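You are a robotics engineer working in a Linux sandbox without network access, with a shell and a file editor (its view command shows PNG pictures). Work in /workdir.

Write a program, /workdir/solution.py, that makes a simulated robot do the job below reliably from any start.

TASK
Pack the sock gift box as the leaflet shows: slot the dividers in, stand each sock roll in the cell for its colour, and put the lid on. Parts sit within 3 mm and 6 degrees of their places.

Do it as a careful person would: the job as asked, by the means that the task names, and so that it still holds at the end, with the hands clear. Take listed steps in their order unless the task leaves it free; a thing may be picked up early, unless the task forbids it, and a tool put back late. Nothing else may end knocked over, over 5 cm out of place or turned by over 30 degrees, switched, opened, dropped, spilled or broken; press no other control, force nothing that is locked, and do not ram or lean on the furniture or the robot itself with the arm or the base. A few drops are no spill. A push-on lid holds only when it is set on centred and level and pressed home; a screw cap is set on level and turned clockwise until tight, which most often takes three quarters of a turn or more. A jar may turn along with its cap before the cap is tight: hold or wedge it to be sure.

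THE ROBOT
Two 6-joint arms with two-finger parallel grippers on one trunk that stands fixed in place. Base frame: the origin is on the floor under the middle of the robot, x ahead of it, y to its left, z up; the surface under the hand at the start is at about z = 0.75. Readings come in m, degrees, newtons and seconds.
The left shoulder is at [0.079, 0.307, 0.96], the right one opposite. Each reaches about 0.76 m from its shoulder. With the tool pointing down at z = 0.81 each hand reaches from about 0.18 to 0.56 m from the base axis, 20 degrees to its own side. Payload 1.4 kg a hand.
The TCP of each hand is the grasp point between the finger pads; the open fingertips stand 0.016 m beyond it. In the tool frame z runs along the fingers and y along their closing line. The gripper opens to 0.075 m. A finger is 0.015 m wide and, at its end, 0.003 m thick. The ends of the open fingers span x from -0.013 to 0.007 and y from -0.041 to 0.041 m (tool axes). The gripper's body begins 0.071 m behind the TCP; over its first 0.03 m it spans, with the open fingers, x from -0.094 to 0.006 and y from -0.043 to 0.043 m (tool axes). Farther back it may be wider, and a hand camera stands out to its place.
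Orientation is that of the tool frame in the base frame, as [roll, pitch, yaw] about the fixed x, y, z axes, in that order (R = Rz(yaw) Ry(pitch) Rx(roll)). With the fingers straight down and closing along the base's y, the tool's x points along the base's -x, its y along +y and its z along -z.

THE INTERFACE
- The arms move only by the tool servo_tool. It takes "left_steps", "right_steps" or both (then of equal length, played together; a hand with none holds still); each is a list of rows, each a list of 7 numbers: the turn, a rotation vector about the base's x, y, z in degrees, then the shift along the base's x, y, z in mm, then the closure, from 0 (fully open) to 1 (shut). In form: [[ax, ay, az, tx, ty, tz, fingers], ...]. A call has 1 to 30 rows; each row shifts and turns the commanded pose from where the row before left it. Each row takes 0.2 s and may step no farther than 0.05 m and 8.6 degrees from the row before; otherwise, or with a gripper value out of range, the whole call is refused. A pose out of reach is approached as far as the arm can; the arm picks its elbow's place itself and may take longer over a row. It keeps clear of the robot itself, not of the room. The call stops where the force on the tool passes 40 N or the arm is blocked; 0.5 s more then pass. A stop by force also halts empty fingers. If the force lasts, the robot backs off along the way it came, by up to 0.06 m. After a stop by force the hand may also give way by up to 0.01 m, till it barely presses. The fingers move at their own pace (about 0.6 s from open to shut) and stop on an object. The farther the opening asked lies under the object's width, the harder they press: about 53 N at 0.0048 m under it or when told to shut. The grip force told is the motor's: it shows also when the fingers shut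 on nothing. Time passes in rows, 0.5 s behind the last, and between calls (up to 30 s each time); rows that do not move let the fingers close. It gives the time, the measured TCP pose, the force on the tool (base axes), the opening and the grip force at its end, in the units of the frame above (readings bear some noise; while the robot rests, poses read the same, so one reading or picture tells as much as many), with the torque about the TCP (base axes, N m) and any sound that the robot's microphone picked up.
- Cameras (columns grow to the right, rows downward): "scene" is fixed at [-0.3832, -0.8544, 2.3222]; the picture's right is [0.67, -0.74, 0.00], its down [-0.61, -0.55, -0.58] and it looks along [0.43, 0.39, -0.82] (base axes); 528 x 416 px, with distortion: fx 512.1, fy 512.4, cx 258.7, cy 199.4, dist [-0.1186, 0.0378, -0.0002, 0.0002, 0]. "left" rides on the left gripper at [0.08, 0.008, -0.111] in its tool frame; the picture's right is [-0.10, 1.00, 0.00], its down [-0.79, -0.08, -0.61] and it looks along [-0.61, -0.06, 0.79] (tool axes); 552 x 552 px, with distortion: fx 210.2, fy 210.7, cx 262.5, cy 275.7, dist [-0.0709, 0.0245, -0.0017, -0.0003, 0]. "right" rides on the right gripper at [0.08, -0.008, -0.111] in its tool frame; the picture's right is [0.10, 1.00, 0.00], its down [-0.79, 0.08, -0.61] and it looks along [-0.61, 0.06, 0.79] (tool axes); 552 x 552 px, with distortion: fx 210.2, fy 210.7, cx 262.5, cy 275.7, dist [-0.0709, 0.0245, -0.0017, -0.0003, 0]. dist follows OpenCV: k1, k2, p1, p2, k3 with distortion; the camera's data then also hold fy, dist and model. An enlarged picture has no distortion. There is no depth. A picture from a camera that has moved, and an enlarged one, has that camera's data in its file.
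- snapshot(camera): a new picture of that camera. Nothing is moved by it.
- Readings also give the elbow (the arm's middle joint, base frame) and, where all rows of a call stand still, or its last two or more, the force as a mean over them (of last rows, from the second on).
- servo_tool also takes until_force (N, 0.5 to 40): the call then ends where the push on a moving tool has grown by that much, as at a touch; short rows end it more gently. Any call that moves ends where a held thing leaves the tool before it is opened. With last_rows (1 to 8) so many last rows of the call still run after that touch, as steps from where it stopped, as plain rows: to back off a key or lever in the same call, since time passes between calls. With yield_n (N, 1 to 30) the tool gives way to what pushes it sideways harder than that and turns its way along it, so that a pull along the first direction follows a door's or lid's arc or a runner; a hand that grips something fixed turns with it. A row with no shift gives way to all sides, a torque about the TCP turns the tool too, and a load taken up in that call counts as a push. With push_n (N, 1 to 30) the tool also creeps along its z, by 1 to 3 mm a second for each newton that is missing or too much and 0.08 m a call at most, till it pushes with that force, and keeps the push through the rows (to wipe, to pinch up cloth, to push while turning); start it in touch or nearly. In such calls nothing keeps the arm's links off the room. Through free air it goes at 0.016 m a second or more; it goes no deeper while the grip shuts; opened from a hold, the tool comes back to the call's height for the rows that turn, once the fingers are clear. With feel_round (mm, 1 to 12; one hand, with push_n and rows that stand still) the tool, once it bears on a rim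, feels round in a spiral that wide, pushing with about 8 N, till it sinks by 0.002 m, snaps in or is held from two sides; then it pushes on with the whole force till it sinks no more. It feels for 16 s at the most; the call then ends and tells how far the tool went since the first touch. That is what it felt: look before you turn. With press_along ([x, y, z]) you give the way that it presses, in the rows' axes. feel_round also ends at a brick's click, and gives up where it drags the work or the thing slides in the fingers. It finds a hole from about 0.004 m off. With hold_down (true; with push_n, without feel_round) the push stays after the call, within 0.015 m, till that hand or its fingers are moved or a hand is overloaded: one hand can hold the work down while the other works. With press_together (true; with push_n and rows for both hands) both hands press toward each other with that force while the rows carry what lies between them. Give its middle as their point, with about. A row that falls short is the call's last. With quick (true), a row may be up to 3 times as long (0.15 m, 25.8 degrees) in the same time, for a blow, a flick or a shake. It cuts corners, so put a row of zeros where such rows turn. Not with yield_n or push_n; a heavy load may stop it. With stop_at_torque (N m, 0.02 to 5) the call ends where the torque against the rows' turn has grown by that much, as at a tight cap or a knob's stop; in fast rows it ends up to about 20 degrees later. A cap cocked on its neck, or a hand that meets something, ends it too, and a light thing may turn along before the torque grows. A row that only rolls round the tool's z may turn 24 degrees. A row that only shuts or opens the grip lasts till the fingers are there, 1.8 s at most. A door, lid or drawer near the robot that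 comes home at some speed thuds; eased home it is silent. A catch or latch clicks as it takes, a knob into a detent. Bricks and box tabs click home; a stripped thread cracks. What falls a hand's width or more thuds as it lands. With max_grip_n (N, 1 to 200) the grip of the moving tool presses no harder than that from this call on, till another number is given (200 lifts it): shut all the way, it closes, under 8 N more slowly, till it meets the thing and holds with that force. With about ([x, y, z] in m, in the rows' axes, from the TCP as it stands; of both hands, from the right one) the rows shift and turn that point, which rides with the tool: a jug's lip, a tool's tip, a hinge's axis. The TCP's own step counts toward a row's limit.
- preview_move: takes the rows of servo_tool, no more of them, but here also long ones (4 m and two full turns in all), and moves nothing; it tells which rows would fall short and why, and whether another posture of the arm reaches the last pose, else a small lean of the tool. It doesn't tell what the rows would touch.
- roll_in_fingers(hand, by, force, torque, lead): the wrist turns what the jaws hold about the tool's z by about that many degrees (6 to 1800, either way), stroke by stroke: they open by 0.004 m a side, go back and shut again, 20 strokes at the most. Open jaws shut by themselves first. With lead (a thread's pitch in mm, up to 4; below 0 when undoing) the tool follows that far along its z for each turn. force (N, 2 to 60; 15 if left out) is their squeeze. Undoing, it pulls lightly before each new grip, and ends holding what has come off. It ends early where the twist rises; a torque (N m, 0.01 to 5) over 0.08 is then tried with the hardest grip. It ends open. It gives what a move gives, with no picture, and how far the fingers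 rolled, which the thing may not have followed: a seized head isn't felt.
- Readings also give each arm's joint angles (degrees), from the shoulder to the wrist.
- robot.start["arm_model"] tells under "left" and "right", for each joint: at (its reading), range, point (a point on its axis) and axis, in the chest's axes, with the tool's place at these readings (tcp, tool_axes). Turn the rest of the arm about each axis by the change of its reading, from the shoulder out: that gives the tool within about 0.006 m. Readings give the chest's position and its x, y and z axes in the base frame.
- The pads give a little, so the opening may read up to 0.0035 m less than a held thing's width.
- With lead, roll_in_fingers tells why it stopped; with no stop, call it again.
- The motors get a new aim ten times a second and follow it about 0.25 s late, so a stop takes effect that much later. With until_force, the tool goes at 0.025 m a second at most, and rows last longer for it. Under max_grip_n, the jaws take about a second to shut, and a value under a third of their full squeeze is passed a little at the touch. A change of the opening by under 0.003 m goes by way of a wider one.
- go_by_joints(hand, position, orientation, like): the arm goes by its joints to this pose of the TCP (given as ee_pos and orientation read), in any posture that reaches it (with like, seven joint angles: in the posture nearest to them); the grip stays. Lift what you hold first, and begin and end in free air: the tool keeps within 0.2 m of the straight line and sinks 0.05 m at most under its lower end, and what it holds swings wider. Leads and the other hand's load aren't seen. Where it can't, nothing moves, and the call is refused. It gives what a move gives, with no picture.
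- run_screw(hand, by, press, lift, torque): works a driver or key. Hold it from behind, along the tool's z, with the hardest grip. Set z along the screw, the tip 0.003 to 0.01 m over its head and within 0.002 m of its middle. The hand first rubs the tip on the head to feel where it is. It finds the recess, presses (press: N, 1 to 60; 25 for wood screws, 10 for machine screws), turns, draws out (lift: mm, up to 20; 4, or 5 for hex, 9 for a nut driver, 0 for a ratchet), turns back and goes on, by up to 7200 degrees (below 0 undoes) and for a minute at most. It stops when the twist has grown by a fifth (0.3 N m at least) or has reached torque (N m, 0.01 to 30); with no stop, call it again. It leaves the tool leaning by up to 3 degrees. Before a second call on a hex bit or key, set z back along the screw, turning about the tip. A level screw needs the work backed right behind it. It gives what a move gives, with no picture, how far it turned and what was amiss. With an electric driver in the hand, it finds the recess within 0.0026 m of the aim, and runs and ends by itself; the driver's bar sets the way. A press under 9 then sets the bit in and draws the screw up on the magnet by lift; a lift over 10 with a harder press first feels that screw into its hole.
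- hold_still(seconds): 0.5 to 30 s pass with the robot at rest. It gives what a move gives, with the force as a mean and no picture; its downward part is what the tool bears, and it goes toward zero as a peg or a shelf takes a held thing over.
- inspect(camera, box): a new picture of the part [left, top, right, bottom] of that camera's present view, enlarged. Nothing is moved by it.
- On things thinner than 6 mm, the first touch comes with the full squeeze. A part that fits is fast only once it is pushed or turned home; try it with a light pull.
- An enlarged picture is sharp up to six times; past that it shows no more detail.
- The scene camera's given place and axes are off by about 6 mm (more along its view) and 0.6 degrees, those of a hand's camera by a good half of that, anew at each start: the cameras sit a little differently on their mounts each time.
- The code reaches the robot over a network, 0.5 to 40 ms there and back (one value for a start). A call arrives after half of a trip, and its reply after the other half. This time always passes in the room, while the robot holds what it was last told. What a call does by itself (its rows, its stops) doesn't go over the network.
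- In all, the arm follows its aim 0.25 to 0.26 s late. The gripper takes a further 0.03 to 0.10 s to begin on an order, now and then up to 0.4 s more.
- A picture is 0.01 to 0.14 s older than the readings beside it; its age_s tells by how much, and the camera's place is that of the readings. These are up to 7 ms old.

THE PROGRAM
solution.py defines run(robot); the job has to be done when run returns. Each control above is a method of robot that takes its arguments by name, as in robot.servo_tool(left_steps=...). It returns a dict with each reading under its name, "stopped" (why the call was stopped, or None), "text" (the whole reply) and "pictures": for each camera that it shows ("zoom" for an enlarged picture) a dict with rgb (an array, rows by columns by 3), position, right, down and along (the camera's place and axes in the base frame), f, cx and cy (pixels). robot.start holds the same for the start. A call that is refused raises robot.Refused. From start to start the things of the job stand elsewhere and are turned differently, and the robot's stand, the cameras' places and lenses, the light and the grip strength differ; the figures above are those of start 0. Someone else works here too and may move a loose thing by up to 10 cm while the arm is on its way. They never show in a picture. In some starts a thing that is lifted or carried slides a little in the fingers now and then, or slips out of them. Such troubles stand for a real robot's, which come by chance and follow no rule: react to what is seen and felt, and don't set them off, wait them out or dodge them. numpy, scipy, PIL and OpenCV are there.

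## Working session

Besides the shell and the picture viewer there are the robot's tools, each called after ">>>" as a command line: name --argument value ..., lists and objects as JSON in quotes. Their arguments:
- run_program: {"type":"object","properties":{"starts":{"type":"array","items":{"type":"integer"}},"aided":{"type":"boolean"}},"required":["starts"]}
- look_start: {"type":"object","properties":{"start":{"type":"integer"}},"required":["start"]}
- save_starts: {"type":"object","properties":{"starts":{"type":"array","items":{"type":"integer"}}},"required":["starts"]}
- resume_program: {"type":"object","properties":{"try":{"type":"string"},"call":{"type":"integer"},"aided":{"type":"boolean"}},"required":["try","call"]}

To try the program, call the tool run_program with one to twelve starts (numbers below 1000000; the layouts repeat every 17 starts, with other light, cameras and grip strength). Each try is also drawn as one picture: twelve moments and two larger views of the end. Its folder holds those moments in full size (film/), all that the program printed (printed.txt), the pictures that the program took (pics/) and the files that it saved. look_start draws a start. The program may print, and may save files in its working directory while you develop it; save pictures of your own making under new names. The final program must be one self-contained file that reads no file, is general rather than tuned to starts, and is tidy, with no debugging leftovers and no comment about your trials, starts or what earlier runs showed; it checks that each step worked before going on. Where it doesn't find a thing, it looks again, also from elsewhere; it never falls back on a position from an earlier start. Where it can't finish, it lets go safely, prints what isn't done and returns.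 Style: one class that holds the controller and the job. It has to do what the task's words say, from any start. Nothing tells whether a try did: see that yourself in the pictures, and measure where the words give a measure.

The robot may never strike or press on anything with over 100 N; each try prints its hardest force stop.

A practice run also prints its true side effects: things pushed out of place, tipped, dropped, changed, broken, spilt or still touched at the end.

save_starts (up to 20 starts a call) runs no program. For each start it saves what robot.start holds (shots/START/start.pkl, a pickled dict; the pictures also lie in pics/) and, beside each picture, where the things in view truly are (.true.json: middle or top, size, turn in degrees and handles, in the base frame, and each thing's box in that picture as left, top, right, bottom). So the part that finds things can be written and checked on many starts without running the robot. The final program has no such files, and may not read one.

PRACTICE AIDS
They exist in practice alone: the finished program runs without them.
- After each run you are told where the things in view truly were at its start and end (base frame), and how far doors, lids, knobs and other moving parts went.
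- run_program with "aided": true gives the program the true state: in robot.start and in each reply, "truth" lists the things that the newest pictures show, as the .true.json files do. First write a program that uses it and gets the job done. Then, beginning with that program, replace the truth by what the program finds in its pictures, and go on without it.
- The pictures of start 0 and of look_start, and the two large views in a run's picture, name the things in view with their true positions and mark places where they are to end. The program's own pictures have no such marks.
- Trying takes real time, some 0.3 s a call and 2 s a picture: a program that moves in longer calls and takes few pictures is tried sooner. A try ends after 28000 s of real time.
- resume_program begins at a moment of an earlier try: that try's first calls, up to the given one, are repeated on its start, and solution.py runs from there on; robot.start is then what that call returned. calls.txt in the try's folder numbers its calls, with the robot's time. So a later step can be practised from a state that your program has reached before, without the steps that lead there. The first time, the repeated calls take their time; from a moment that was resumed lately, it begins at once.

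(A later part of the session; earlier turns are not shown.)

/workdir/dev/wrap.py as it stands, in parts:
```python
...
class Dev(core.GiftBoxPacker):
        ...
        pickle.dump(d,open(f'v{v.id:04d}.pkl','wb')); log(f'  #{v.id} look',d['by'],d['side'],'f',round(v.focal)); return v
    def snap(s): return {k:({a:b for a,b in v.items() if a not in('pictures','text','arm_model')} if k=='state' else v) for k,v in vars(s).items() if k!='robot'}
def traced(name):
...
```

>>> run_program --starts '[119,121,123,124,125,127,129,132]' --aided true

```text
start 119: the program ran to its end; ended at 0 s after 0 calls; force stops 0; side effects: none; picture: runs/023_start119/film.png
truly, at the start (base frame, m): gift box middle [0.39, -0.2, 0.771], turned -90.0 degrees; long divider middle [0.44, -0.515, 0.772], turned -90.0 degrees; long divider middle [0.48, -0.515, 0.772], turned -90.0 degrees; short divider middle [0.32, -0.515, 0.772], turned -90.0 degrees; short divider middle [0.36, -0.515, 0.772], turned -90.0 degrees; short divider middle [0.4, -0.515, 0.772], turned -90.0 degrees; pink sock roll middle [0.421, 0.015, 0.78], turned -78.0 degrees; yellow sock roll middle [0.368, 0.284, 0.776], turned -113.0 degrees; green sock roll middle [0.462, 0.163, 0.78], turned -4.0 degrees; red sock roll middle [0.288, 0.322, 0.776], turned 135.0 degrees; blue sock roll middle [0.341, 0.144, 0.78], turned -80.0 degrees; grey sock roll middle [0.326, 0.067, 0.78], turned -171.0 degrees; grey sock roll middle [0.28, 0.005, 0.776], turned -35.0 degrees; blue sock roll middle [0.636, -0.021, 0.776], turned 119.0 degrees; red sock roll middle [0.451, 0.346, 0.776], turned -157.0 degrees; green sock roll middle [0.407, 0.082, 0.78], turned -105.0 degrees
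truly, at the end (base frame, m): gift box middle [0.39, -0.2, 0.771], turned -90.0 degrees; long divider middle [0.44, -0.515, 0.772], turned -90.0 degrees; long divider middle [0.48, -0.515, 0.772], turned -90.0 degrees; short divider middle [0.32, -0.515, 0.772], turned -90.0 degrees; short divider middle [0.36, -0.515, 0.772], turned -90.0 degrees; short divider middle [0.4, -0.515, 0.772], turned -90.0 degrees; pink sock roll middle [0.421, 0.015, 0.78], turned -78.0 degrees; yellow sock roll middle [0.368, 0.284, 0.776], turned -113.0 degrees; green sock roll middle [0.462, 0.163, 0.78], turned -4.0 degrees; red sock roll middle [0.288, 0.322, 0.776], turned 135.0 degrees; blue sock roll middle [0.341, 0.144, 0.78], turned -80.0 degrees; grey sock roll middle [0.326, 0.067, 0.78], turned -171.0 degrees; grey sock roll middle [0.28, 0.005, 0.776], turned -35.0 degrees; blue sock roll middle [0.636, -0.021, 0.776], turned 119.0 degrees; red sock roll middle [0.451, 0.346, 0.776], turned -157.0 degrees; green sock roll middle [0.407, 0.082, 0.78], turned -105.0 degrees
ev/core.py", line 1681, in pack
    self.find_box()
    ~~~~~~~~~~~~~^^
  File "/workdir/dev/wrap.py", line 44, in f
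    pickle.dump(s.snap(),open(f's{s.robot.n:04d}.pkl','wb'))
    ~~~~~~~~~~~^^^^^^^^^^^^^^^^^^^^^^^^^^^^^^^^^^^^^^^^^^^^^
AttributeError: Can't get local object 'body.<locals>.slot2'

start 121: the program ran to its end; ended at 0 s after 0 calls; force stops 0; side effects: none; picture: runs/023_start121/film.png
truly, at the start (base frame, m): gift box middle [0.49, -0.1, 0.771], turned -90.0 degrees; long divider middle [0.54, -0.415, 0.772], turned -90.0 degrees; long divider middle [0.58, -0.415, 0.772], turned -90.0 degrees; short divider middle [0.42, -0.415, 0.772], turned -90.0 degrees; short divider middle [0.46, -0.415, 0.772], turned -90.0 degrees; short divider middle [0.5, -0.415, 0.772], turned -90.0 degrees; pink sock roll middle [0.5, 0.113, 0.78], turned -90.0 degrees; yellow sock roll middle [0.434, 0.423, 0.776], turned -87.0 degrees; green sock roll middle [0.571, 0.249, 0.78], turned -16.0 degrees; red sock roll middle [0.417, 0.287, 0.781], turned -157.0 degrees; blue sock roll middle [0.5, 0.249, 0.78], turned 58.0 degrees; grey sock roll middle [0.743, 0.061, 0.776], turned -64.0 degrees; grey sock roll middle [0.429, 0.113, 0.78], turned 132.0 degrees; blue sock roll middle [0.571, 0.317, 0.78], turned 169.0 degrees; red sock roll middle [0.552, 0.388, 0.776], turned -56.0 degrees; green sock roll middle [0.5, 0.181, 0.78], turned -117.0 degrees
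truly, at the end (base frame, m): gift box middle [0.49, -0.1, 0.771], turned -90.0 degrees; long divider middle [0.54, -0.415, 0.772], turned -90.0 degrees; long divider middle [0.58, -0.415, 0.772], turned -90.0 degrees; short divider middle [0.42, -0.415, 0.772], turned -90.0 degrees; short divider middle [0.46, -0.415, 0.772], turned -90.0 degrees; short divider middle [0.5, -0.415, 0.772], turned -90.0 degrees; pink sock roll middle [0.5, 0.113, 0.78], turned -90.0 degrees; yellow sock roll middle [0.434, 0.423, 0.776], turned -87.0 degrees; green sock roll middle [0.571, 0.249, 0.78], turned -16.0 degrees; red sock roll middle [0.417, 0.287, 0.781], turned -157.0 degrees; blue sock roll middle [0.5, 0.249, 0.78], turned 58.0 degrees; grey sock roll middle [0.743, 0.061, 0.776], turned -64.0 degrees; grey sock roll middle [0.429, 0.113, 0.78], turned 132.0 degrees; blue sock roll middle [0.571, 0.317, 0.78], turned 169.0 degrees; red sock roll middle [0.552, 0.388, 0.776], turned -56.0 degrees; green sock roll middle [0.5, 0.181, 0.78], turned -117.0 degrees
ev/core.py", line 1681, in pack
    self.find_box()
    ~~~~~~~~~~~~~^^
  File "/workdir/dev/wrap.py", line 44, in f
    pickle.dump(s.snap(),open(f's{s.robot.n:04d}.pkl','wb'))
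    ~~~~~~~~~~~^^^^^^^^^^^^^^^^^^^^^^^^^^^^^^^^^^^^^^^^^^^^^
AttributeError: Can't get local object 'body.<locals>.slot2'

start 123: the program ran to its end; ended at 0 s after 0 calls; force stops 0; side effects: none; picture: runs/023_start123/film.png
truly, at the start (base frame, m): gift box middle [0.44, -0.1, 0.771], turned -90.0 degrees; long divider middle [0.49, -0.415, 0.772], turned -90.0 degrees; long divider middle [0.53, -0.415, 0.772], turned -90.0 degrees; short divider middle [0.37, -0.415, 0.772], turned -90.0 degrees; short divider middle [0.41, -0.415, 0.772], turned -90.0 degrees; short divider middle [0.45, -0.415, 0.772], turned -90.0 degrees; pink sock roll middle [0.45, 0.113, 0.78], turned -90.0 degrees; yellow sock roll middle [0.379, 0.181, 0.78], turned -53.0 degrees; green sock roll middle [0.4, 0.389, 0.776], turned -56.0 degrees; red sock roll middle [0.545, 0.384, 0.776], turned 105.0 degrees; blue sock roll middle [0.48, 0.387, 0.776], turned -10.0 degrees; grey sock roll middle [0.652, 0.086, 0.776], turned 79.0 degrees; grey sock roll middle [0.379, 0.113, 0.78], turned 132.0 degrees; blue sock roll middle [0.482, 0.248, 0.78], turned 166.0 degrees; red sock roll middle [0.379, 0.249, 0.78], turned -154.0 degrees; green sock roll middle [0.45, 0.181, 0.78], turned -117.0 degrees
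truly, at the end (base frame, m): gift box middle [0.44, -0.1, 0.771], turned -90.0 degrees; long divider middle [0.49, -0.415, 0.772], turned -90.0 degrees; long divider middle [0.53, -0.415, 0.772], turned -90.0 degrees; short divider middle [0.37, -0.415, 0.772], turned -90.0 degrees; short divider middle [0.41, -0.415, 0.772], turned -90.0 degrees; short divider middle [0.45, -0.415, 0.772], turned -90.0 degrees; pink sock roll middle [0.45, 0.113, 0.78], turned -90.0 degrees; yellow sock roll middle [0.379, 0.181, 0.78], turned -53.0 degrees; green sock roll middle [0.4, 0.389, 0.776], turned -56.0 degrees; red sock roll middle [0.545, 0.384, 0.776], turned 105.0 degrees; blue sock roll middle [0.48, 0.387, 0.776], turned -10.0 degrees; grey sock roll middle [0.652, 0.086, 0.776], turned 79.0 degrees; grey sock roll middle [0.379, 0.113, 0.78], turned 132.0 degrees; blue sock roll middle [0.482, 0.248, 0.78], turned 166.0 degrees; red sock roll middle [0.379, 0.249, 0.78], turned -154.0 degrees; green sock roll middle [0.45, 0.181, 0.78], turned -117.0 degrees
ev/core.py", line 1681, in pack
    self.find_box()
    ~~~~~~~~~~~~~^^
  File "/workdir/dev/wrap.py", line 44, in f
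    pickle.dump(s.snap(),open(f's{s.robot.n:04d}.pkl','wb'))
    ~~~~~~~~~~~^^^^^^^^^^^^^^^^^^^^^^^^^^^^^^^^^^^^^^^^^^^^^
AttributeError: Can't get local object 'body.<locals>.slot2'

start 124: the program ran to its end; ended at 0 s after 0 calls; force stops 0; side effects: none; picture: runs/023_start124/film.png
truly, at the start (base frame, m): gift box middle [0.39, 0.0, 0.771], turned -90.0 degrees; long divider middle [0.44, -0.315, 0.772], turned -90.0 degrees; long divider middle [0.48, -0.315, 0.772], turned -90.0 degrees; short divider middle [0.32, -0.315, 0.772], turned -90.0 degrees; short divider middle [0.36, -0.315, 0.772], turned -90.0 degrees; short divider middle [0.4, -0.315, 0.772], turned -90.0 degrees; pink sock roll middle [0.578, 0.19, 0.776], turned -35.0 degrees; yellow sock roll middle [0.271, 0.289, 0.776], turned -25.0 degrees; green sock roll middle [0.41, 0.536, 0.776], turned -90.0 degrees; red sock roll middle [0.29, 0.486, 0.776], turned -90.0 degrees; blue sock roll middle [0.4, 0.349, 0.78], turned 58.0 degrees; grey sock roll middle [0.471, 0.213, 0.78], turned 95.0 degrees; grey sock roll middle [0.319, 0.15, 0.776], turned 83.0 degrees; blue sock roll middle [0.471, 0.417, 0.78], turned 169.0 degrees; red sock roll middle [0.485, 0.49, 0.776], turned -71.0 degrees; green sock roll middle [0.327, 0.387, 0.78], turned 10.0 degrees
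truly, at the end (base frame, m): gift box middle [0.39, 0.0, 0.771], turned -90.0 degrees; long divider middle [0.44, -0.315, 0.772], turned -90.0 degrees; long divider middle [0.48, -0.315, 0.772], turned -90.0 degrees; short divider middle [0.32, -0.315, 0.772], turned -90.0 degrees; short divider middle [0.36, -0.315, 0.772], turned -90.0 degrees; short divider middle [0.4, -0.315, 0.772], turned -90.0 degrees; pink sock roll middle [0.578, 0.19, 0.776], turned -35.0 degrees; yellow sock roll middle [0.271, 0.289, 0.776], turned -25.0 degrees; green sock roll middle [0.41, 0.536, 0.776], turned -90.0 degrees; red sock roll middle [0.29, 0.486, 0.776], turned -90.0 degrees; blue sock roll middle [0.4, 0.349, 0.78], turned 58.0 degrees; grey sock roll middle [0.471, 0.213, 0.78], turned 95.0 degrees; grey sock roll middle [0.319, 0.15, 0.776], turned 83.0 degrees; blue sock roll middle [0.471, 0.417, 0.78], turned 169.0 degrees; red sock roll middle [0.485, 0.49, 0.776], turned -71.0 degrees; green sock roll middle [0.327, 0.387, 0.78], turned 10.0 degrees
ev/core.py", line 1681, in pack
    self.find_box()
    ~~~~~~~~~~~~~^^
  File "/workdir/dev/wrap.py", line 44, in f
    pickle.dump(s.snap(),open(f's{s.robot.n:04d}.pkl','wb'))
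    ~~~~~~~~~~~^^^^^^^^^^^^^^^^^^^^^^^^^^^^^^^^^^^^^^^^^^^^^
AttributeError: Can't get local object 'body.<locals>.slot2'

start 125: the program ran to its end; ended at 0 s after 0 calls; force stops 0; side effects: none; picture: runs/023_start125/film.png
truly, at the start (base frame, m): gift box middle [0.49, -0.15, 0.771], turned -90.0 degrees; long divider middle [0.54, -0.465, 0.772], turned -90.0 degrees; long divider middle [0.58, -0.465, 0.772], turned -90.0 degrees; short divider middle [0.42, -0.465, 0.772], turned -90.0 degrees; short divider middle [0.46, -0.465, 0.772], turned -90.0 degrees; short divider middle [0.5, -0.465, 0.772], turned -90.0 degrees; pink sock roll middle [0.584, 0.399, 0.776], turned 176.0 degrees; yellow sock roll middle [0.429, 0.131, 0.78], turned -53.0 degrees; green sock roll middle [0.501, 0.271, 0.78], turned 150.0 degrees; red sock roll middle [0.429, 0.267, 0.78], turned 21.0 degrees; blue sock roll middle [0.5, 0.199, 0.78], turned 58.0 degrees; grey sock roll middle [0.571, 0.063, 0.78], turned 95.0 degrees; grey sock roll middle [0.376, 0.006, 0.776], turned -167.0 degrees; blue sock roll middle [0.484, 0.34, 0.776], turned 149.0 degrees; red sock roll middle [0.729, 0.029, 0.776], turned 47.0 degrees; green sock roll middle [0.5, 0.131, 0.78], turned -117.0 degrees
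truly, at the end (base frame, m): gift box middle [0.49, -0.15, 0.771], turned -90.0 degrees; long divider middle [0.54, -0.465, 0.772], turned -90.0 degrees; long divider middle [0.58, -0.465, 0.772], turned -90.0 degrees; short divider middle [0.42, -0.465, 0.772], turned -90.0 degrees; short divider middle [0.46, -0.465, 0.772], turned -90.0 degrees; short divider middle [0.5, -0.465, 0.772], turned -90.0 degrees; pink sock roll middle [0.584, 0.399, 0.776], turned 176.0 degrees; yellow sock roll middle [0.429, 0.131, 0.78], turned -53.0 degrees; green sock roll middle [0.501, 0.271, 0.78], turned 150.0 degrees; red sock roll middle [0.429, 0.267, 0.78], turned 21.0 degrees; blue sock roll middle [0.5, 0.199, 0.78], turned 58.0 degrees; grey sock roll middle [0.571, 0.063, 0.78], turned 95.0 degrees; grey sock roll middle [0.376, 0.006, 0.776], turned -167.0 degrees; blue sock roll middle [0.484, 0.34, 0.776], turned 149.0 degrees; red sock roll middle [0.729, 0.029, 0.776], turned 47.0 degrees; green sock roll middle [0.5, 0.131, 0.78], turned -117.0 degrees
ev/core.py", line 1681, in pack
    self.find_box()
    ~~~~~~~~~~~~~^^
  File "/workdir/dev/wrap.py", line 44, in f
    pickle.dump(s.snap(),open(f's{s.robot.n:04d}.pkl','wb'))
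    ~~~~~~~~~~~^^^^^^^^^^^^^^^^^^^^^^^^^^^^^^^^^^^^^^^^^^^^^
AttributeError: Can't get local object 'body.<locals>.slot2'

start 127: the program ran to its end; ended at 0 s after 0 calls; force stops 0; side effects: none; picture: runs/023_start127/film.png
truly, at the start (base frame, m): gift box middle [0.44, -0.15, 0.771], turned -90.0 degrees; long divider middle [0.49, -0.465, 0.772], turned -90.0 degrees; long divider middle [0.53, -0.465, 0.772], turned -90.0 degrees; short divider middle [0.37, -0.465, 0.772], turned -90.0 degrees; short divider middle [0.41, -0.465, 0.772], turned -90.0 degrees; short divider middle [0.45, -0.465, 0.772], turned -90.0 degrees; pink sock roll middle [0.45, 0.063, 0.78], turned -90.0 degrees; yellow sock roll middle [0.379, 0.131, 0.78], turned -53.0 degrees; green sock roll middle [0.521, 0.199, 0.78], turned -16.0 degrees; red sock roll middle [0.379, 0.267, 0.78], turned 21.0 degrees; blue sock roll middle [0.519, 0.356, 0.776], turned 92.0 degrees; grey sock roll middle [0.701, 0.01, 0.776], turned 2.0 degrees; grey sock roll middle [0.379, 0.063, 0.78], turned 132.0 degrees; blue sock roll middle [0.521, 0.267, 0.78], turned 169.0 degrees; red sock roll middle [0.449, 0.177, 0.78], turned -104.0 degrees; green sock roll middle [0.448, 0.4, 0.776], turned 178.0 degrees
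truly, at the end (base frame, m): gift box middle [0.44, -0.15, 0.771], turned -90.0 degrees; long divider middle [0.49, -0.465, 0.772], turned -90.0 degrees; long divider middle [0.53, -0.465, 0.772], turned -90.0 degrees; short divider middle [0.37, -0.465, 0.772], turned -90.0 degrees; short divider middle [0.41, -0.465, 0.772], turned -90.0 degrees; short divider middle [0.45, -0.465, 0.772], turned -90.0 degrees; pink sock roll middle [0.45, 0.063, 0.78], turned -90.0 degrees; yellow sock roll middle [0.379, 0.131, 0.78], turned -53.0 degrees; green sock roll middle [0.521, 0.199, 0.78], turned -16.0 degrees; red sock roll middle [0.379, 0.267, 0.78], turned 21.0 degrees; blue sock roll middle [0.519, 0.356, 0.776], turned 92.0 degrees; grey sock roll middle [0.701, 0.01, 0.776], turned 2.0 degrees; grey sock roll middle [0.379, 0.063, 0.78], turned 132.0 degrees; blue sock roll middle [0.521, 0.267, 0.78], turned 169.0 degrees; red sock roll middle [0.449, 0.177, 0.78], turned -104.0 degrees; green sock roll middle [0.448, 0.4, 0.776], turned 178.0 degrees
ev/core.py", line 1681, in pack
    self.find_box()
    ~~~~~~~~~~~~~^^
  File "/workdir/dev/wrap.py", line 44, in f
    pickle.dump(s.snap(),open(f's{s.robot.n:04d}.pkl','wb'))
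    ~~~~~~~~~~~^^^^^^^^^^^^^^^^^^^^^^^^^^^^^^^^^^^^^^^^^^^^^
AttributeError: Can't get local object 'body.<locals>.slot2'

start 129: the program ran to its end; ended at 0 s after 0 calls; force stops 0; side effects: none; picture: runs/023_start129/film.png
truly, at the start (base frame, m): gift box middle [0.39, -0.05, 0.771], turned -90.0 degrees; long divider middle [0.44, -0.365, 0.772], turned -90.0 degrees; long divider middle [0.48, -0.365, 0.772], turned -90.0 degrees; short divider middle [0.32, -0.365, 0.772], turned -90.0 degrees; short divider middle [0.36, -0.365, 0.772], turned -90.0 degrees; short divider middle [0.4, -0.365, 0.772], turned -90.0 degrees; pink sock roll middle [0.645, 0.131, 0.776], turned 75.0 degrees; yellow sock roll middle [0.319, 0.269, 0.78], turned 110.0 degrees; green sock roll middle [0.471, 0.299, 0.78], turned -16.0 degrees; red sock roll middle [0.329, 0.367, 0.78], turned 21.0 degrees; blue sock roll middle [0.385, 0.302, 0.78], turned 76.0 degrees; grey sock roll middle [0.471, 0.163, 0.78], turned 95.0 degrees; grey sock roll middle [0.329, 0.163, 0.78], turned 132.0 degrees; blue sock roll middle [0.471, 0.367, 0.78], turned 169.0 degrees; red sock roll middle [0.31, 0.435, 0.776], turned 163.0 degrees; green sock roll middle [0.4, 0.231, 0.78], turned -117.0 degrees
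truly, at the end (base frame, m): gift box middle [0.39, -0.05, 0.771], turned -90.0 degrees; long divider middle [0.44, -0.365, 0.772], turned -90.0 degrees; long divider middle [0.48, -0.365, 0.772], turned -90.0 degrees; short divider middle [0.32, -0.365, 0.772], turned -90.0 degrees; short divider middle [0.36, -0.365, 0.772], turned -90.0 degrees; short divider middle [0.4, -0.365, 0.772], turned -90.0 degrees; pink sock roll middle [0.645, 0.131, 0.776], turned 75.0 degrees; yellow sock roll middle [0.319, 0.269, 0.78], turned 110.0 degrees; green sock roll middle [0.471, 0.299, 0.78], turned -16.0 degrees; red sock roll middle [0.329, 0.367, 0.78], turned 21.0 degrees; blue sock roll middle [0.385, 0.302, 0.78], turned 76.0 degrees; grey sock roll middle [0.471, 0.163, 0.78], turned 95.0 degrees; grey sock roll middle [0.329, 0.163, 0.78], turned 132.0 degrees; blue sock roll middle [0.471, 0.367, 0.78], turned 169.0 degrees; red sock roll middle [0.31, 0.435, 0.776], turned 163.0 degrees; green sock roll middle [0.4, 0.231, 0.78], turned -117.0 degrees
ev/core.py", line 1681, in pack
    self.find_box()
    ~~~~~~~~~~~~~^^
  File "/workdir/dev/wrap.py", line 44, in f
    pickle.dump(s.snap(),open(f's{s.robot.n:04d}.pkl','wb'))
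    ~~~~~~~~~~~^^^^^^^^^^^^^^^^^^^^^^^^^^^^^^^^^^^^^^^^^^^^^
AttributeError: Can't get local object 'body.<locals>.slot2'

start 132: the program ran to its end; ended at 0 s after 0 calls; force stops 0; side effects: none; picture: runs/023_start132/film.png
truly, at the start (base frame, m): gift box middle [0.49, -0.15, 0.771], turned -90.0 degrees; long divider middle [0.54, -0.465, 0.772], turned -90.0 degrees; long divider middle [0.58, -0.465, 0.772], turned -90.0 degrees; short divider middle [0.42, -0.465, 0.772], turned -90.0 degrees; short divider middle [0.46, -0.465, 0.772], turned -90.0 degrees; short divider middle [0.5, -0.465, 0.772], turned -90.0 degrees; pink sock roll middle [0.5, 0.063, 0.78], turned -90.0 degrees; yellow sock roll middle [0.429, 0.131, 0.78], turned -53.0 degrees; green sock roll middle [0.571, 0.199, 0.78], turned -16.0 degrees; red sock roll middle [0.497, 0.251, 0.78], turned -108.0 degrees; blue sock roll middle [0.379, 0.366, 0.776], turned -115.0 degrees; grey sock roll middle [0.571, 0.063, 0.78], turned 95.0 degrees; grey sock roll middle [0.429, 0.063, 0.78], turned 132.0 degrees; blue sock roll middle [0.571, 0.267, 0.78], turned 169.0 degrees; red sock roll middle [0.429, 0.199, 0.78], turned -154.0 degrees; green sock roll middle [0.741, 0.009, 0.776], turned 110.0 degrees
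truly, at the end (base frame, m): gift box middle [0.49, -0.15, 0.771], turned -90.0 degrees; long divider middle [0.54, -0.465, 0.772], turned -90.0 degrees; long divider middle [0.58, -0.465, 0.772], turned -90.0 degrees; short divider middle [0.42, -0.465, 0.772], turned -90.0 degrees; short divider middle [0.46, -0.465, 0.772], turned -90.0 degrees; short divider middle [0.5, -0.465, 0.772], turned -90.0 degrees; pink sock roll middle [0.5, 0.063, 0.78], turned -90.0 degrees; yellow sock roll middle [0.429, 0.131, 0.78], turned -53.0 degrees; green sock roll middle [0.571, 0.199, 0.78], turned -16.0 degrees; red sock roll middle [0.497, 0.251, 0.78], turned -108.0 degrees; blue sock roll middle [0.379, 0.366, 0.776], turned -115.0 degrees; grey sock roll middle [0.571, 0.063, 0.78], turned 95.0 degrees; grey sock roll middle [0.429, 0.063, 0.78], turned 132.0 degrees; blue sock roll middle [0.571, 0.267, 0.78], turned 169.0 degrees; red sock roll middle [0.429, 0.199, 0.78], turned -154.0 degrees; green sock roll middle [0.741, 0.009, 0.776], turned 110.0 degrees
ev/core.py", line 1681, in pack
    self.find_box()
    ~~~~~~~~~~~~~^^
  File "/workdir/dev/wrap.py", line 44, in f
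    pickle.dump(s.snap(),open(f's{s.robot.n:04d}.pkl','wb'))
    ~~~~~~~~~~~^^^^^^^^^^^^^^^^^^^^^^^^^^^^^^^^^^^^^^^^^^^^^
AttributeError: Can't get local object 'body.<locals>.slot2'
```

```bash
cd /workdir/dev; sed -i "s/for k,v in vars(s).items() if k!='robot'}/for k,v in vars(s).items() if k!='robot' and not callable(v)}/" wrap.py; grep -c "not callable" wrap.py; python3 -c "import x_shove"; cat ../solution.py
```

```text
1
import sys; sys.path.insert(0,"/workdir/dev")
from x_shove import run
```

>>> run_program --starts '[119,121,123,124,125,127,129,132]' --aided true

```text
start 119: the program ran to its end; ended at 964 s after 947 calls; force stops 0; side effects: none; picture: runs/024_start119/film.png
truly, at the start (base frame, m): gift box middle [0.39, -0.2, 0.771], turned -90.0 degrees; long divider middle [0.44, -0.515, 0.772], turned -90.0 degrees; long divider middle [0.48, -0.515, 0.772], turned -90.0 degrees; short divider middle [0.32, -0.515, 0.772], turned -90.0 degrees; short divider middle [0.36, -0.515, 0.772], turned -90.0 degrees; short divider middle [0.4, -0.515, 0.772], turned -90.0 degrees; pink sock roll middle [0.421, 0.015, 0.78], turned -78.0 degrees; yellow sock roll middle [0.368, 0.284, 0.776], turned -113.0 degrees; green sock roll middle [0.462, 0.163, 0.78], turned -4.0 degrees; red sock roll middle [0.288, 0.322, 0.776], turned 135.0 degrees; blue sock roll middle [0.341, 0.144, 0.78], turned -80.0 degrees; grey sock roll middle [0.326, 0.067, 0.78], turned -171.0 degrees; grey sock roll middle [0.28, 0.005, 0.776], turned -35.0 degrees; blue sock roll middle [0.636, -0.021, 0.776], turned 119.0 degrees; red sock roll middle [0.451, 0.346, 0.776], turned -157.0 degrees; green sock roll middle [0.407, 0.082, 0.78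], turned -105.0 degrees
truly, at the end (base frame, m): gift box middle [0.347, -0.232, 0.771], turned -78.0 degrees; long divider middle [0.372, -0.227, 0.772], turned 102.0 degrees; long divider middle [0.322, -0.237, 0.772], turned 102.0 degrees; short divider middle [0.357, -0.282, 0.772], turned 12.0 degrees; short divider middle [0.347, -0.232, 0.772], turned 12.0 degrees; short divider middle [0.336, -0.182, 0.772], turned 12.0 degrees; pink sock roll middle [0.312, -0.317, 0.78], turned -115.0 degrees; yellow sock roll middle [0.303, -0.267, 0.78], turned -157.0 degrees; green sock roll middle [0.291, -0.218, 0.78], turned 3.0 degrees; red sock roll middle [0.412, -0.298, 0.78], turned 65.0 degrees; blue sock roll middle [0.362, -0.307, 0.78], turned -140.0 degrees; grey sock roll middle [0.352, -0.258, 0.78], turned -167.0 degrees; grey sock roll middle [0.342, -0.207, 0.78], turned -37.0 degrees; blue sock roll middle [0.332, -0.157, 0.78], turned 111.0 degrees; red sock roll middle [0.281, -0.168, 0.78], turned 81.0 degrees; green sock roll middle [0.402, -0.247, 0.78], turned -95.0 degrees
The gift box is packed and closed.

start 121: the program ran to its end; ended at 949 s after 914 calls; force stops 0; side effects: none; picture: runs/024_start121/film.png
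truly, at the start (base frame, m): gift box middle [0.49, -0.1, 0.771], turned -90.0 degrees; long divider middle [0.54, -0.415, 0.772], turned -90.0 degrees; long divider middle [0.58, -0.415, 0.772], turned -90.0 degrees; short divider middle [0.42, -0.415, 0.772], turned -90.0 degrees; short divider middle [0.46, -0.415, 0.772], turned -90.0 degrees; short divider middle [0.5, -0.415, 0.772], turned -90.0 degrees; pink sock roll middle [0.5, 0.113, 0.78], turned -90.0 degrees; yellow sock roll middle [0.434, 0.423, 0.776], turned -87.0 degrees; green sock roll middle [0.571, 0.249, 0.78], turned -16.0 degrees; red sock roll middle [0.417, 0.287, 0.781], turned -157.0 degrees; blue sock roll middle [0.5, 0.249, 0.78], turned 58.0 degrees; grey sock roll middle [0.743, 0.061, 0.776], turned -64.0 degrees; grey sock roll middle [0.429, 0.113, 0.78], turned 132.0 degrees; blue sock roll middle [0.571, 0.317, 0.78], turned 169.0 degrees; red sock roll middle [0.552, 0.388, 0.776], turned -56.0 degrees; green sock roll middle [0.5, 0.181, 0.78], turned -117.0 degrees
truly, at the end (base frame, m): gift box middle [0.444, -0.132, 0.771], turned -74.0 degrees; long divider middle [0.42, -0.14, 0.772], turned 106.0 degrees; long divider middle [0.469, -0.125, 0.772], turned 106.0 degrees; short divider middle [0.444, -0.132, 0.772], turned 16.0 degrees; short divider middle [0.459, -0.182, 0.772], turned 16.0 degrees; short divider middle [0.431, -0.084, 0.772], turned -164.0 degrees; pink sock roll middle [0.416, -0.221, 0.78], turned -121.0 degrees; yellow sock roll middle [0.485, -0.094, 0.78], turned -147.0 degrees; green sock roll middle [0.501, -0.143, 0.78], turned -56.0 degrees; red sock roll middle [0.515, -0.193, 0.78], turned 145.0 degrees; blue sock roll middle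 [0.423, -0.059, 0.78], turned 41.0 degrees; grey sock roll middle [0.437, -0.107, 0.78], turned -70.0 degrees; grey sock roll middle [0.451, -0.156, 0.78], turned 89.0 degrees; blue sock roll middle [0.463, -0.206, 0.78], turned 126.0 degrees; red sock roll middle [0.374, -0.074, 0.78], turned -93.0 degrees; green sock roll middle [0.387, -0.122, 0.78], turned -154.0 degrees
The gift box is packed and closed.

start 123: the program ran to its end; ended at 922 s after 887 calls; force stops 0; side effects: none; picture: runs/024_start123/film.png
truly, at the start (base frame, m): gift box middle [0.44, -0.1, 0.771], turned -90.0 degrees; long divider middle [0.49, -0.415, 0.772], turned -90.0 degrees; long divider middle [0.53, -0.415, 0.772], turned -90.0 degrees; short divider middle [0.37, -0.415, 0.772], turned -90.0 degrees; short divider middle [0.41, -0.415, 0.772], turned -90.0 degrees; short divider middle [0.45, -0.415, 0.772], turned -90.0 degrees; pink sock roll middle [0.45, 0.113, 0.78], turned -90.0 degrees; yellow sock roll middle [0.379, 0.181, 0.78], turned -53.0 degrees; green sock roll middle [0.4, 0.389, 0.776], turned -56.0 degrees; red sock roll middle [0.545, 0.384, 0.776], turned 105.0 degrees; blue sock roll middle [0.48, 0.387, 0.776], turned -10.0 degrees; grey sock roll middle [0.652, 0.086, 0.776], turned 79.0 degrees; grey sock roll middle [0.379, 0.113, 0.78], turned 132.0 degrees; blue sock roll middle [0.482, 0.248, 0.78], turned 166.0 degrees; red sock roll middle [0.379, 0.249, 0.78], turned -154.0 degrees; green sock roll middle [0.45, 0.181, 0.78], turned -117.0 degrees
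truly, at the end (base frame, m): gift box middle [0.395, -0.134, 0.771], turned -75.0 degrees; long divider middle [0.42, -0.128, 0.772], turned 105.0 degrees; long divider middle [0.371, -0.141, 0.772], turned 105.0 degrees; short divider middle [0.395, -0.134, 0.772], turned 15.0 degrees; short divider middle [0.382, -0.085, 0.772], turned 15.0 degrees; short divider middle [0.408, -0.183, 0.772], turned 15.0 degrees; pink sock roll middle [0.365, -0.222, 0.78], turned -137.0 degrees; yellow sock roll middle [0.438, -0.097, 0.78], turned -79.0 degrees; green sock roll middle [0.34, -0.122, 0.78], turned -105.0 degrees; red sock roll middle [0.326, -0.073, 0.78], turned 64.0 degrees; blue sock roll middle [0.375, -0.059, 0.78], turned -140.0 degrees; grey sock roll middle [0.388, -0.109, 0.78], turned 58.0 degrees; grey sock roll middle [0.402, -0.158, 0.78], turned 131.0 degrees; blue sock roll middle [0.415, -0.209, 0.78], turned 140.0 degrees; red sock roll middle [0.464, -0.195, 0.78], turned 164.0 degrees; green sock roll middle [0.451, -0.146, 0.78], turned -149.0 degrees
The gift box is packed and closed.

start 124: the program ran to its end; ended at 881 s after 819 calls; force stops 0; side effects: none; picture: runs/024_start124/film.png
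truly, at the start (base frame, m): gift box middle [0.39, 0.0, 0.771], turned -90.0 degrees; long divider middle [0.44, -0.315, 0.772], turned -90.0 degrees; long divider middle [0.48, -0.315, 0.772], turned -90.0 degrees; short divider middle [0.32, -0.315, 0.772], turned -90.0 degrees; short divider middle [0.36, -0.315, 0.772], turned -90.0 degrees; short divider middle [0.4, -0.315, 0.772], turned -90.0 degrees; pink sock roll middle [0.578, 0.19, 0.776], turned -35.0 degrees; yellow sock roll middle [0.271, 0.289, 0.776], turned -25.0 degrees; green sock roll middle [0.41, 0.536, 0.776], turned -90.0 degrees; red sock roll middle [0.29, 0.486, 0.776], turned -90.0 degrees; blue sock roll middle [0.4, 0.349, 0.78], turned 58.0 degrees; grey sock roll middle [0.471, 0.213, 0.78], turned 95.0 degrees; grey sock roll middle [0.319, 0.15, 0.776], turned 83.0 degrees; blue sock roll middle [0.471, 0.417, 0.78], turned 169.0 degrees; red sock roll middle [0.485, 0.49, 0.776], turned -71.0 degrees; green sock roll middle [0.327, 0.387, 0.78], turned 10.0 degrees
truly, at the end (base frame, m): gift box middle [0.292, -0.056, 0.771], turned -66.0 degrees; long divider middle [0.316, -0.046, 0.772], turned 114.0 degrees; long divider middle [0.269, -0.066, 0.772], turned 114.0 degrees; short divider middle [0.293, -0.056, 0.772], turned 24.0 degrees; short divider middle [0.272, -0.009, 0.772], turned 24.0 degrees; short divider middle [0.313, -0.102, 0.772], turned 23.0 degrees; pink sock roll middle [0.308, 0.035, 0.78], turned -71.0 degrees; yellow sock roll middle [0.256, -0.1, 0.78], turned -86.0 degrees; green sock roll middle [0.235, -0.052, 0.78], turned 122.0 degrees; red sock roll middle [0.215, -0.006, 0.78], turned 96.0 degrees; blue sock roll middle [0.322,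 -0.126, 0.78], turned -59.0 degrees; grey sock roll middle [0.302, -0.08, 0.78], turned -1.0 degrees; grey sock roll middle [0.283, -0.032, 0.78], turned 7.0 degrees; blue sock roll middle [0.262, 0.015, 0.78], turned 48.0 degrees; red sock roll middle [0.37, -0.105, 0.78], turned -149.0 degrees; green sock roll middle [0.349, -0.059, 0.78], turned -61.0 degrees
The gift box is packed and closed.

start 125: the program ran to its end; ended at 931 s after 877 calls; force stops 0; side effects: none; picture: runs/024_start125/film.png
truly, at the start (base frame, m): gift box middle [0.49, -0.15, 0.771], turned -90.0 degrees; long divider middle [0.54, -0.465, 0.772], turned -90.0 degrees; long divider middle [0.58, -0.465, 0.772], turned -90.0 degrees; short divider middle [0.42, -0.465, 0.772], turned -90.0 degrees; short divider middle [0.46, -0.465, 0.772], turned -90.0 degrees; short divider middle [0.5, -0.465, 0.772], turned -90.0 degrees; pink sock roll middle [0.584, 0.399, 0.776], turned 176.0 degrees; yellow sock roll middle [0.429, 0.131, 0.78], turned -53.0 degrees; green sock roll middle [0.501, 0.271, 0.78], turned 150.0 degrees; red sock roll middle [0.429, 0.267, 0.78], turned 21.0 degrees; blue sock roll middle [0.5, 0.199, 0.78], turned 58.0 degrees; grey sock roll middle [0.571, 0.063, 0.78], turned 95.0 degrees; grey sock roll middle [0.376, 0.006, 0.776], turned -167.0 degrees; blue sock roll middle [0.484, 0.34, 0.776], turned 149.0 degrees; red sock roll middle [0.729, 0.029, 0.776], turned 47.0 degrees; green sock roll middle [0.5, 0.131, 0.78], turned -117.0 degrees
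truly, at the end (base frame, m): gift box middle [0.447, -0.184, 0.771], turned -104.0 degrees; long divider middle [0.422, -0.178, 0.772], turned 76.0 degrees; long divider middle [0.472, -0.19, 0.772], turned 76.0 degrees; short divider middle [0.446, -0.184, 0.772], turned -14.0 degrees; short divider middle [0.459, -0.134, 0.772], turned -14.0 degrees; short divider middle [0.434, -0.233, 0.772], turned -13.0 degrees; pink sock roll middle [0.515, -0.121, 0.78], turned 112.0 degrees; yellow sock roll middle [0.502, -0.172, 0.78], turned -64.0 degrees; green sock roll middle [0.404, -0.147, 0.78], turned 101.0 degrees; red sock roll middle [0.478, -0.27, 0.78], turned -47.0 degrees; blue sock roll middle [0.466, -0.109, 0.78], turned 18.0 degrees; grey sock roll middle [0.441, -0.208, 0.78], turned 66.0 degrees; grey sock roll middle [0.453, -0.159, 0.78], turned 179.0 degrees; blue sock roll middle [0.429, -0.258, 0.78], turned 86.0 degrees; red sock roll middle [0.414, -0.098, 0.78], turned 9.0 degrees; green sock roll middle [0.49, -0.221, 0.78], turned -116.0 degrees
The gift box is packed and closed.

start 127: the program ran to its end; ended at 894 s after 868 calls; force stops 0; side effects: none; picture: runs/024_start127/film.png
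truly, at the start (base frame, m): gift box middle [0.44, -0.15, 0.771], turned -90.0 degrees; long divider middle [0.49, -0.465, 0.772], turned -90.0 degrees; long divider middle [0.53, -0.465, 0.772], turned -90.0 degrees; short divider middle [0.37, -0.465, 0.772], turned -90.0 degrees; short divider middle [0.41, -0.465, 0.772], turned -90.0 degrees; short divider middle [0.45, -0.465, 0.772], turned -90.0 degrees; pink sock roll middle [0.45, 0.063, 0.78], turned -90.0 degrees; yellow sock roll middle [0.379, 0.131, 0.78], turned -53.0 degrees; green sock roll middle [0.521, 0.199, 0.78], turned -16.0 degrees; red sock roll middle [0.379, 0.267, 0.78], turned 21.0 degrees; blue sock roll middle [0.519, 0.356, 0.776], turned 92.0 degrees; grey sock roll middle [0.701, 0.01, 0.776], turned 2.0 degrees; grey sock roll middle [0.379, 0.063, 0.78], turned 132.0 degrees; blue sock roll middle [0.521, 0.267, 0.78], turned 169.0 degrees; red sock roll middle [0.449, 0.177, 0.78], turned -104.0 degrees; green sock roll middle [0.448, 0.4, 0.776], turned 178.0 degrees
truly, at the end (base frame, m): gift box middle [0.395, -0.184, 0.771], turned -106.0 degrees; long divider middle [0.419, -0.191, 0.772], turned 74.0 degrees; long divider middle [0.37, -0.177, 0.772], turned 74.0 degrees; short divider middle [0.395, -0.184, 0.772], turned -16.0 degrees; short divider middle [0.409, -0.135, 0.772], turned -16.0 degrees; short divider middle [0.381, -0.233, 0.772], turned -16.0 degrees; pink sock roll middle [0.324, -0.243, 0.78], turned -121.0 degrees; yellow sock roll middle [0.339, -0.194, 0.78], turned -86.0 degrees; green sock roll middle [0.437, -0.222, 0.78], turned -58.0 degrees; red sock roll middle [0.368, -0.096, 0.78], turned -35.0 degrees; blue sock roll middle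 [0.416, -0.11, 0.78], turned 35.0 degrees; grey sock roll middle [0.401, -0.159, 0.78], turned -38.0 degrees; grey sock roll middle [0.387, -0.208, 0.78], turned 109.0 degrees; blue sock roll middle [0.373, -0.257, 0.78], turned 112.0 degrees; red sock roll middle [0.423, -0.272, 0.78], turned -150.0 degrees; green sock roll middle [0.353, -0.145, 0.78], turned 97.0 degrees
The gift box is packed and closed.

start 129: the program ran to its end; ended at 808 s after 798 calls; force stops 0; side effects: none; picture: runs/024_start129/film.png
truly, at the start (base frame, m): gift box middle [0.39, -0.05, 0.771], turned -90.0 degrees; long divider middle [0.44, -0.365, 0.772], turned -90.0 degrees; long divider middle [0.48, -0.365, 0.772], turned -90.0 degrees; short divider middle [0.32, -0.365, 0.772], turned -90.0 degrees; short divider middle [0.36, -0.365, 0.772], turned -90.0 degrees; short divider middle [0.4, -0.365, 0.772], turned -90.0 degrees; pink sock roll middle [0.645, 0.131, 0.776], turned 75.0 degrees; yellow sock roll middle [0.319, 0.269, 0.78], turned 110.0 degrees; green sock roll middle [0.471, 0.299, 0.78], turned -16.0 degrees; red sock roll middle [0.329, 0.367, 0.78], turned 21.0 degrees; blue sock roll middle [0.385, 0.302, 0.78], turned 76.0 degrees; grey sock roll middle [0.471, 0.163, 0.78], turned 95.0 degrees; grey sock roll middle [0.329, 0.163, 0.78], turned 132.0 degrees; blue sock roll middle [0.471, 0.367, 0.78], turned 169.0 degrees; red sock roll middle [0.31, 0.435, 0.776], turned 163.0 degrees; green sock roll middle [0.4, 0.231, 0.78], turned -117.0 degrees
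truly, at the end (base frame, m): gift box middle [0.344, -0.082, 0.771], turned -111.0 degrees; long divider middle [0.368, -0.092, 0.772], turned 69.0 degrees; long divider middle [0.32, -0.073, 0.772], turned 69.0 degrees; short divider middle [0.362, -0.035, 0.772], turned -21.0 degrees; short divider middle [0.344, -0.082, 0.772], turned -22.0 degrees; short divider middle [0.326, -0.13, 0.772], turned -21.0 degrees; pink sock roll middle [0.268, -0.135, 0.78], turned 27.0 degrees; yellow sock roll middle [0.401, -0.078, 0.78], turned 67.0 degrees; green sock roll middle [0.382, -0.125, 0.78], turned -91.0 degrees; red sock roll middle [0.364, -0.172, 0.78], turned -62.0 degrees; blue sock roll middle [0.316, -0.154, 0.78], turned 14.0 degrees; grey sock roll middle [0.335, -0.106, 0.78], turned 48.0 degrees; grey sock roll middle [0.353, -0.058, 0.78], turned 178.0 degrees; blue sock roll middle [0.372, -0.011, 0.78], turned 91.0 degrees; red sock roll middle [0.324, 0.008, 0.78], turned 145.0 degrees; green sock roll middle [0.306, -0.039, 0.78], turned -170.0 degrees
The gift box is packed and closed.

start 132: the program ran to its end; ended at 978 s after 941 calls; force stops 0; side effects: none; picture: runs/024_start132/film.png
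truly, at the start (base frame, m): gift box middle [0.49, -0.15, 0.771], turned -90.0 degrees; long divider middle [0.54, -0.465, 0.772], turned -90.0 degrees; long divider middle [0.58, -0.465, 0.772], turned -90.0 degrees; short divider middle [0.42, -0.465, 0.772], turned -90.0 degrees; short divider middle [0.46, -0.465, 0.772], turned -90.0 degrees; short divider middle [0.5, -0.465, 0.772], turned -90.0 degrees; pink sock roll middle [0.5, 0.063, 0.78], turned -90.0 degrees; yellow sock roll middle [0.429, 0.131, 0.78], turned -53.0 degrees; green sock roll middle [0.571, 0.199, 0.78], turned -16.0 degrees; red sock roll middle [0.497, 0.251, 0.78], turned -108.0 degrees; blue sock roll middle [0.379, 0.366, 0.776], turned -115.0 degrees; grey sock roll middle [0.571, 0.063, 0.78], turned 95.0 degrees; grey sock roll middle [0.429, 0.063, 0.78], turned 132.0 degrees; blue sock roll middle [0.571, 0.267, 0.78], turned 169.0 degrees; red sock roll middle [0.429, 0.199, 0.78], turned -154.0 degrees; green sock roll middle [0.741, 0.009, 0.776], turned 110.0 degrees
truly, at the end (base frame, m): gift box middle [0.444, -0.185, 0.771], turned -70.0 degrees; long divider middle [0.42, -0.193, 0.772], turned 110.0 degrees; long divider middle [0.468, -0.176, 0.772], turned 110.0 degrees; short divider middle [0.444, -0.184, 0.772], turned 20.0 degrees; short divider middle [0.426, -0.137, 0.772], turned 20.0 degrees; short divider middle [0.461, -0.232, 0.772], turned 20.0 degrees; pink sock roll middle [0.422, -0.274, 0.78], turned -127.0 degrees; yellow sock roll middle [0.483, -0.142, 0.78], turned -76.0 degrees; green sock roll middle [0.501, -0.191, 0.78], turned -55.0 degrees; red sock roll middle [0.37, -0.13, 0.78], turned -121.0 degrees; blue sock roll middle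 [0.417, -0.113, 0.78], turned -154.0 degrees; grey sock roll middle [0.435, -0.16, 0.78], turned 90.0 degrees; grey sock roll middle [0.453, -0.209, 0.78], turned 149.0 degrees; blue sock roll middle [0.47, -0.257, 0.78], turned 102.0 degrees; red sock roll middle [0.518, -0.24, 0.78], turned 158.0 degrees; green sock roll middle [0.388, -0.178, 0.78], turned 109.0 degrees
The gift box is packed and closed.
```

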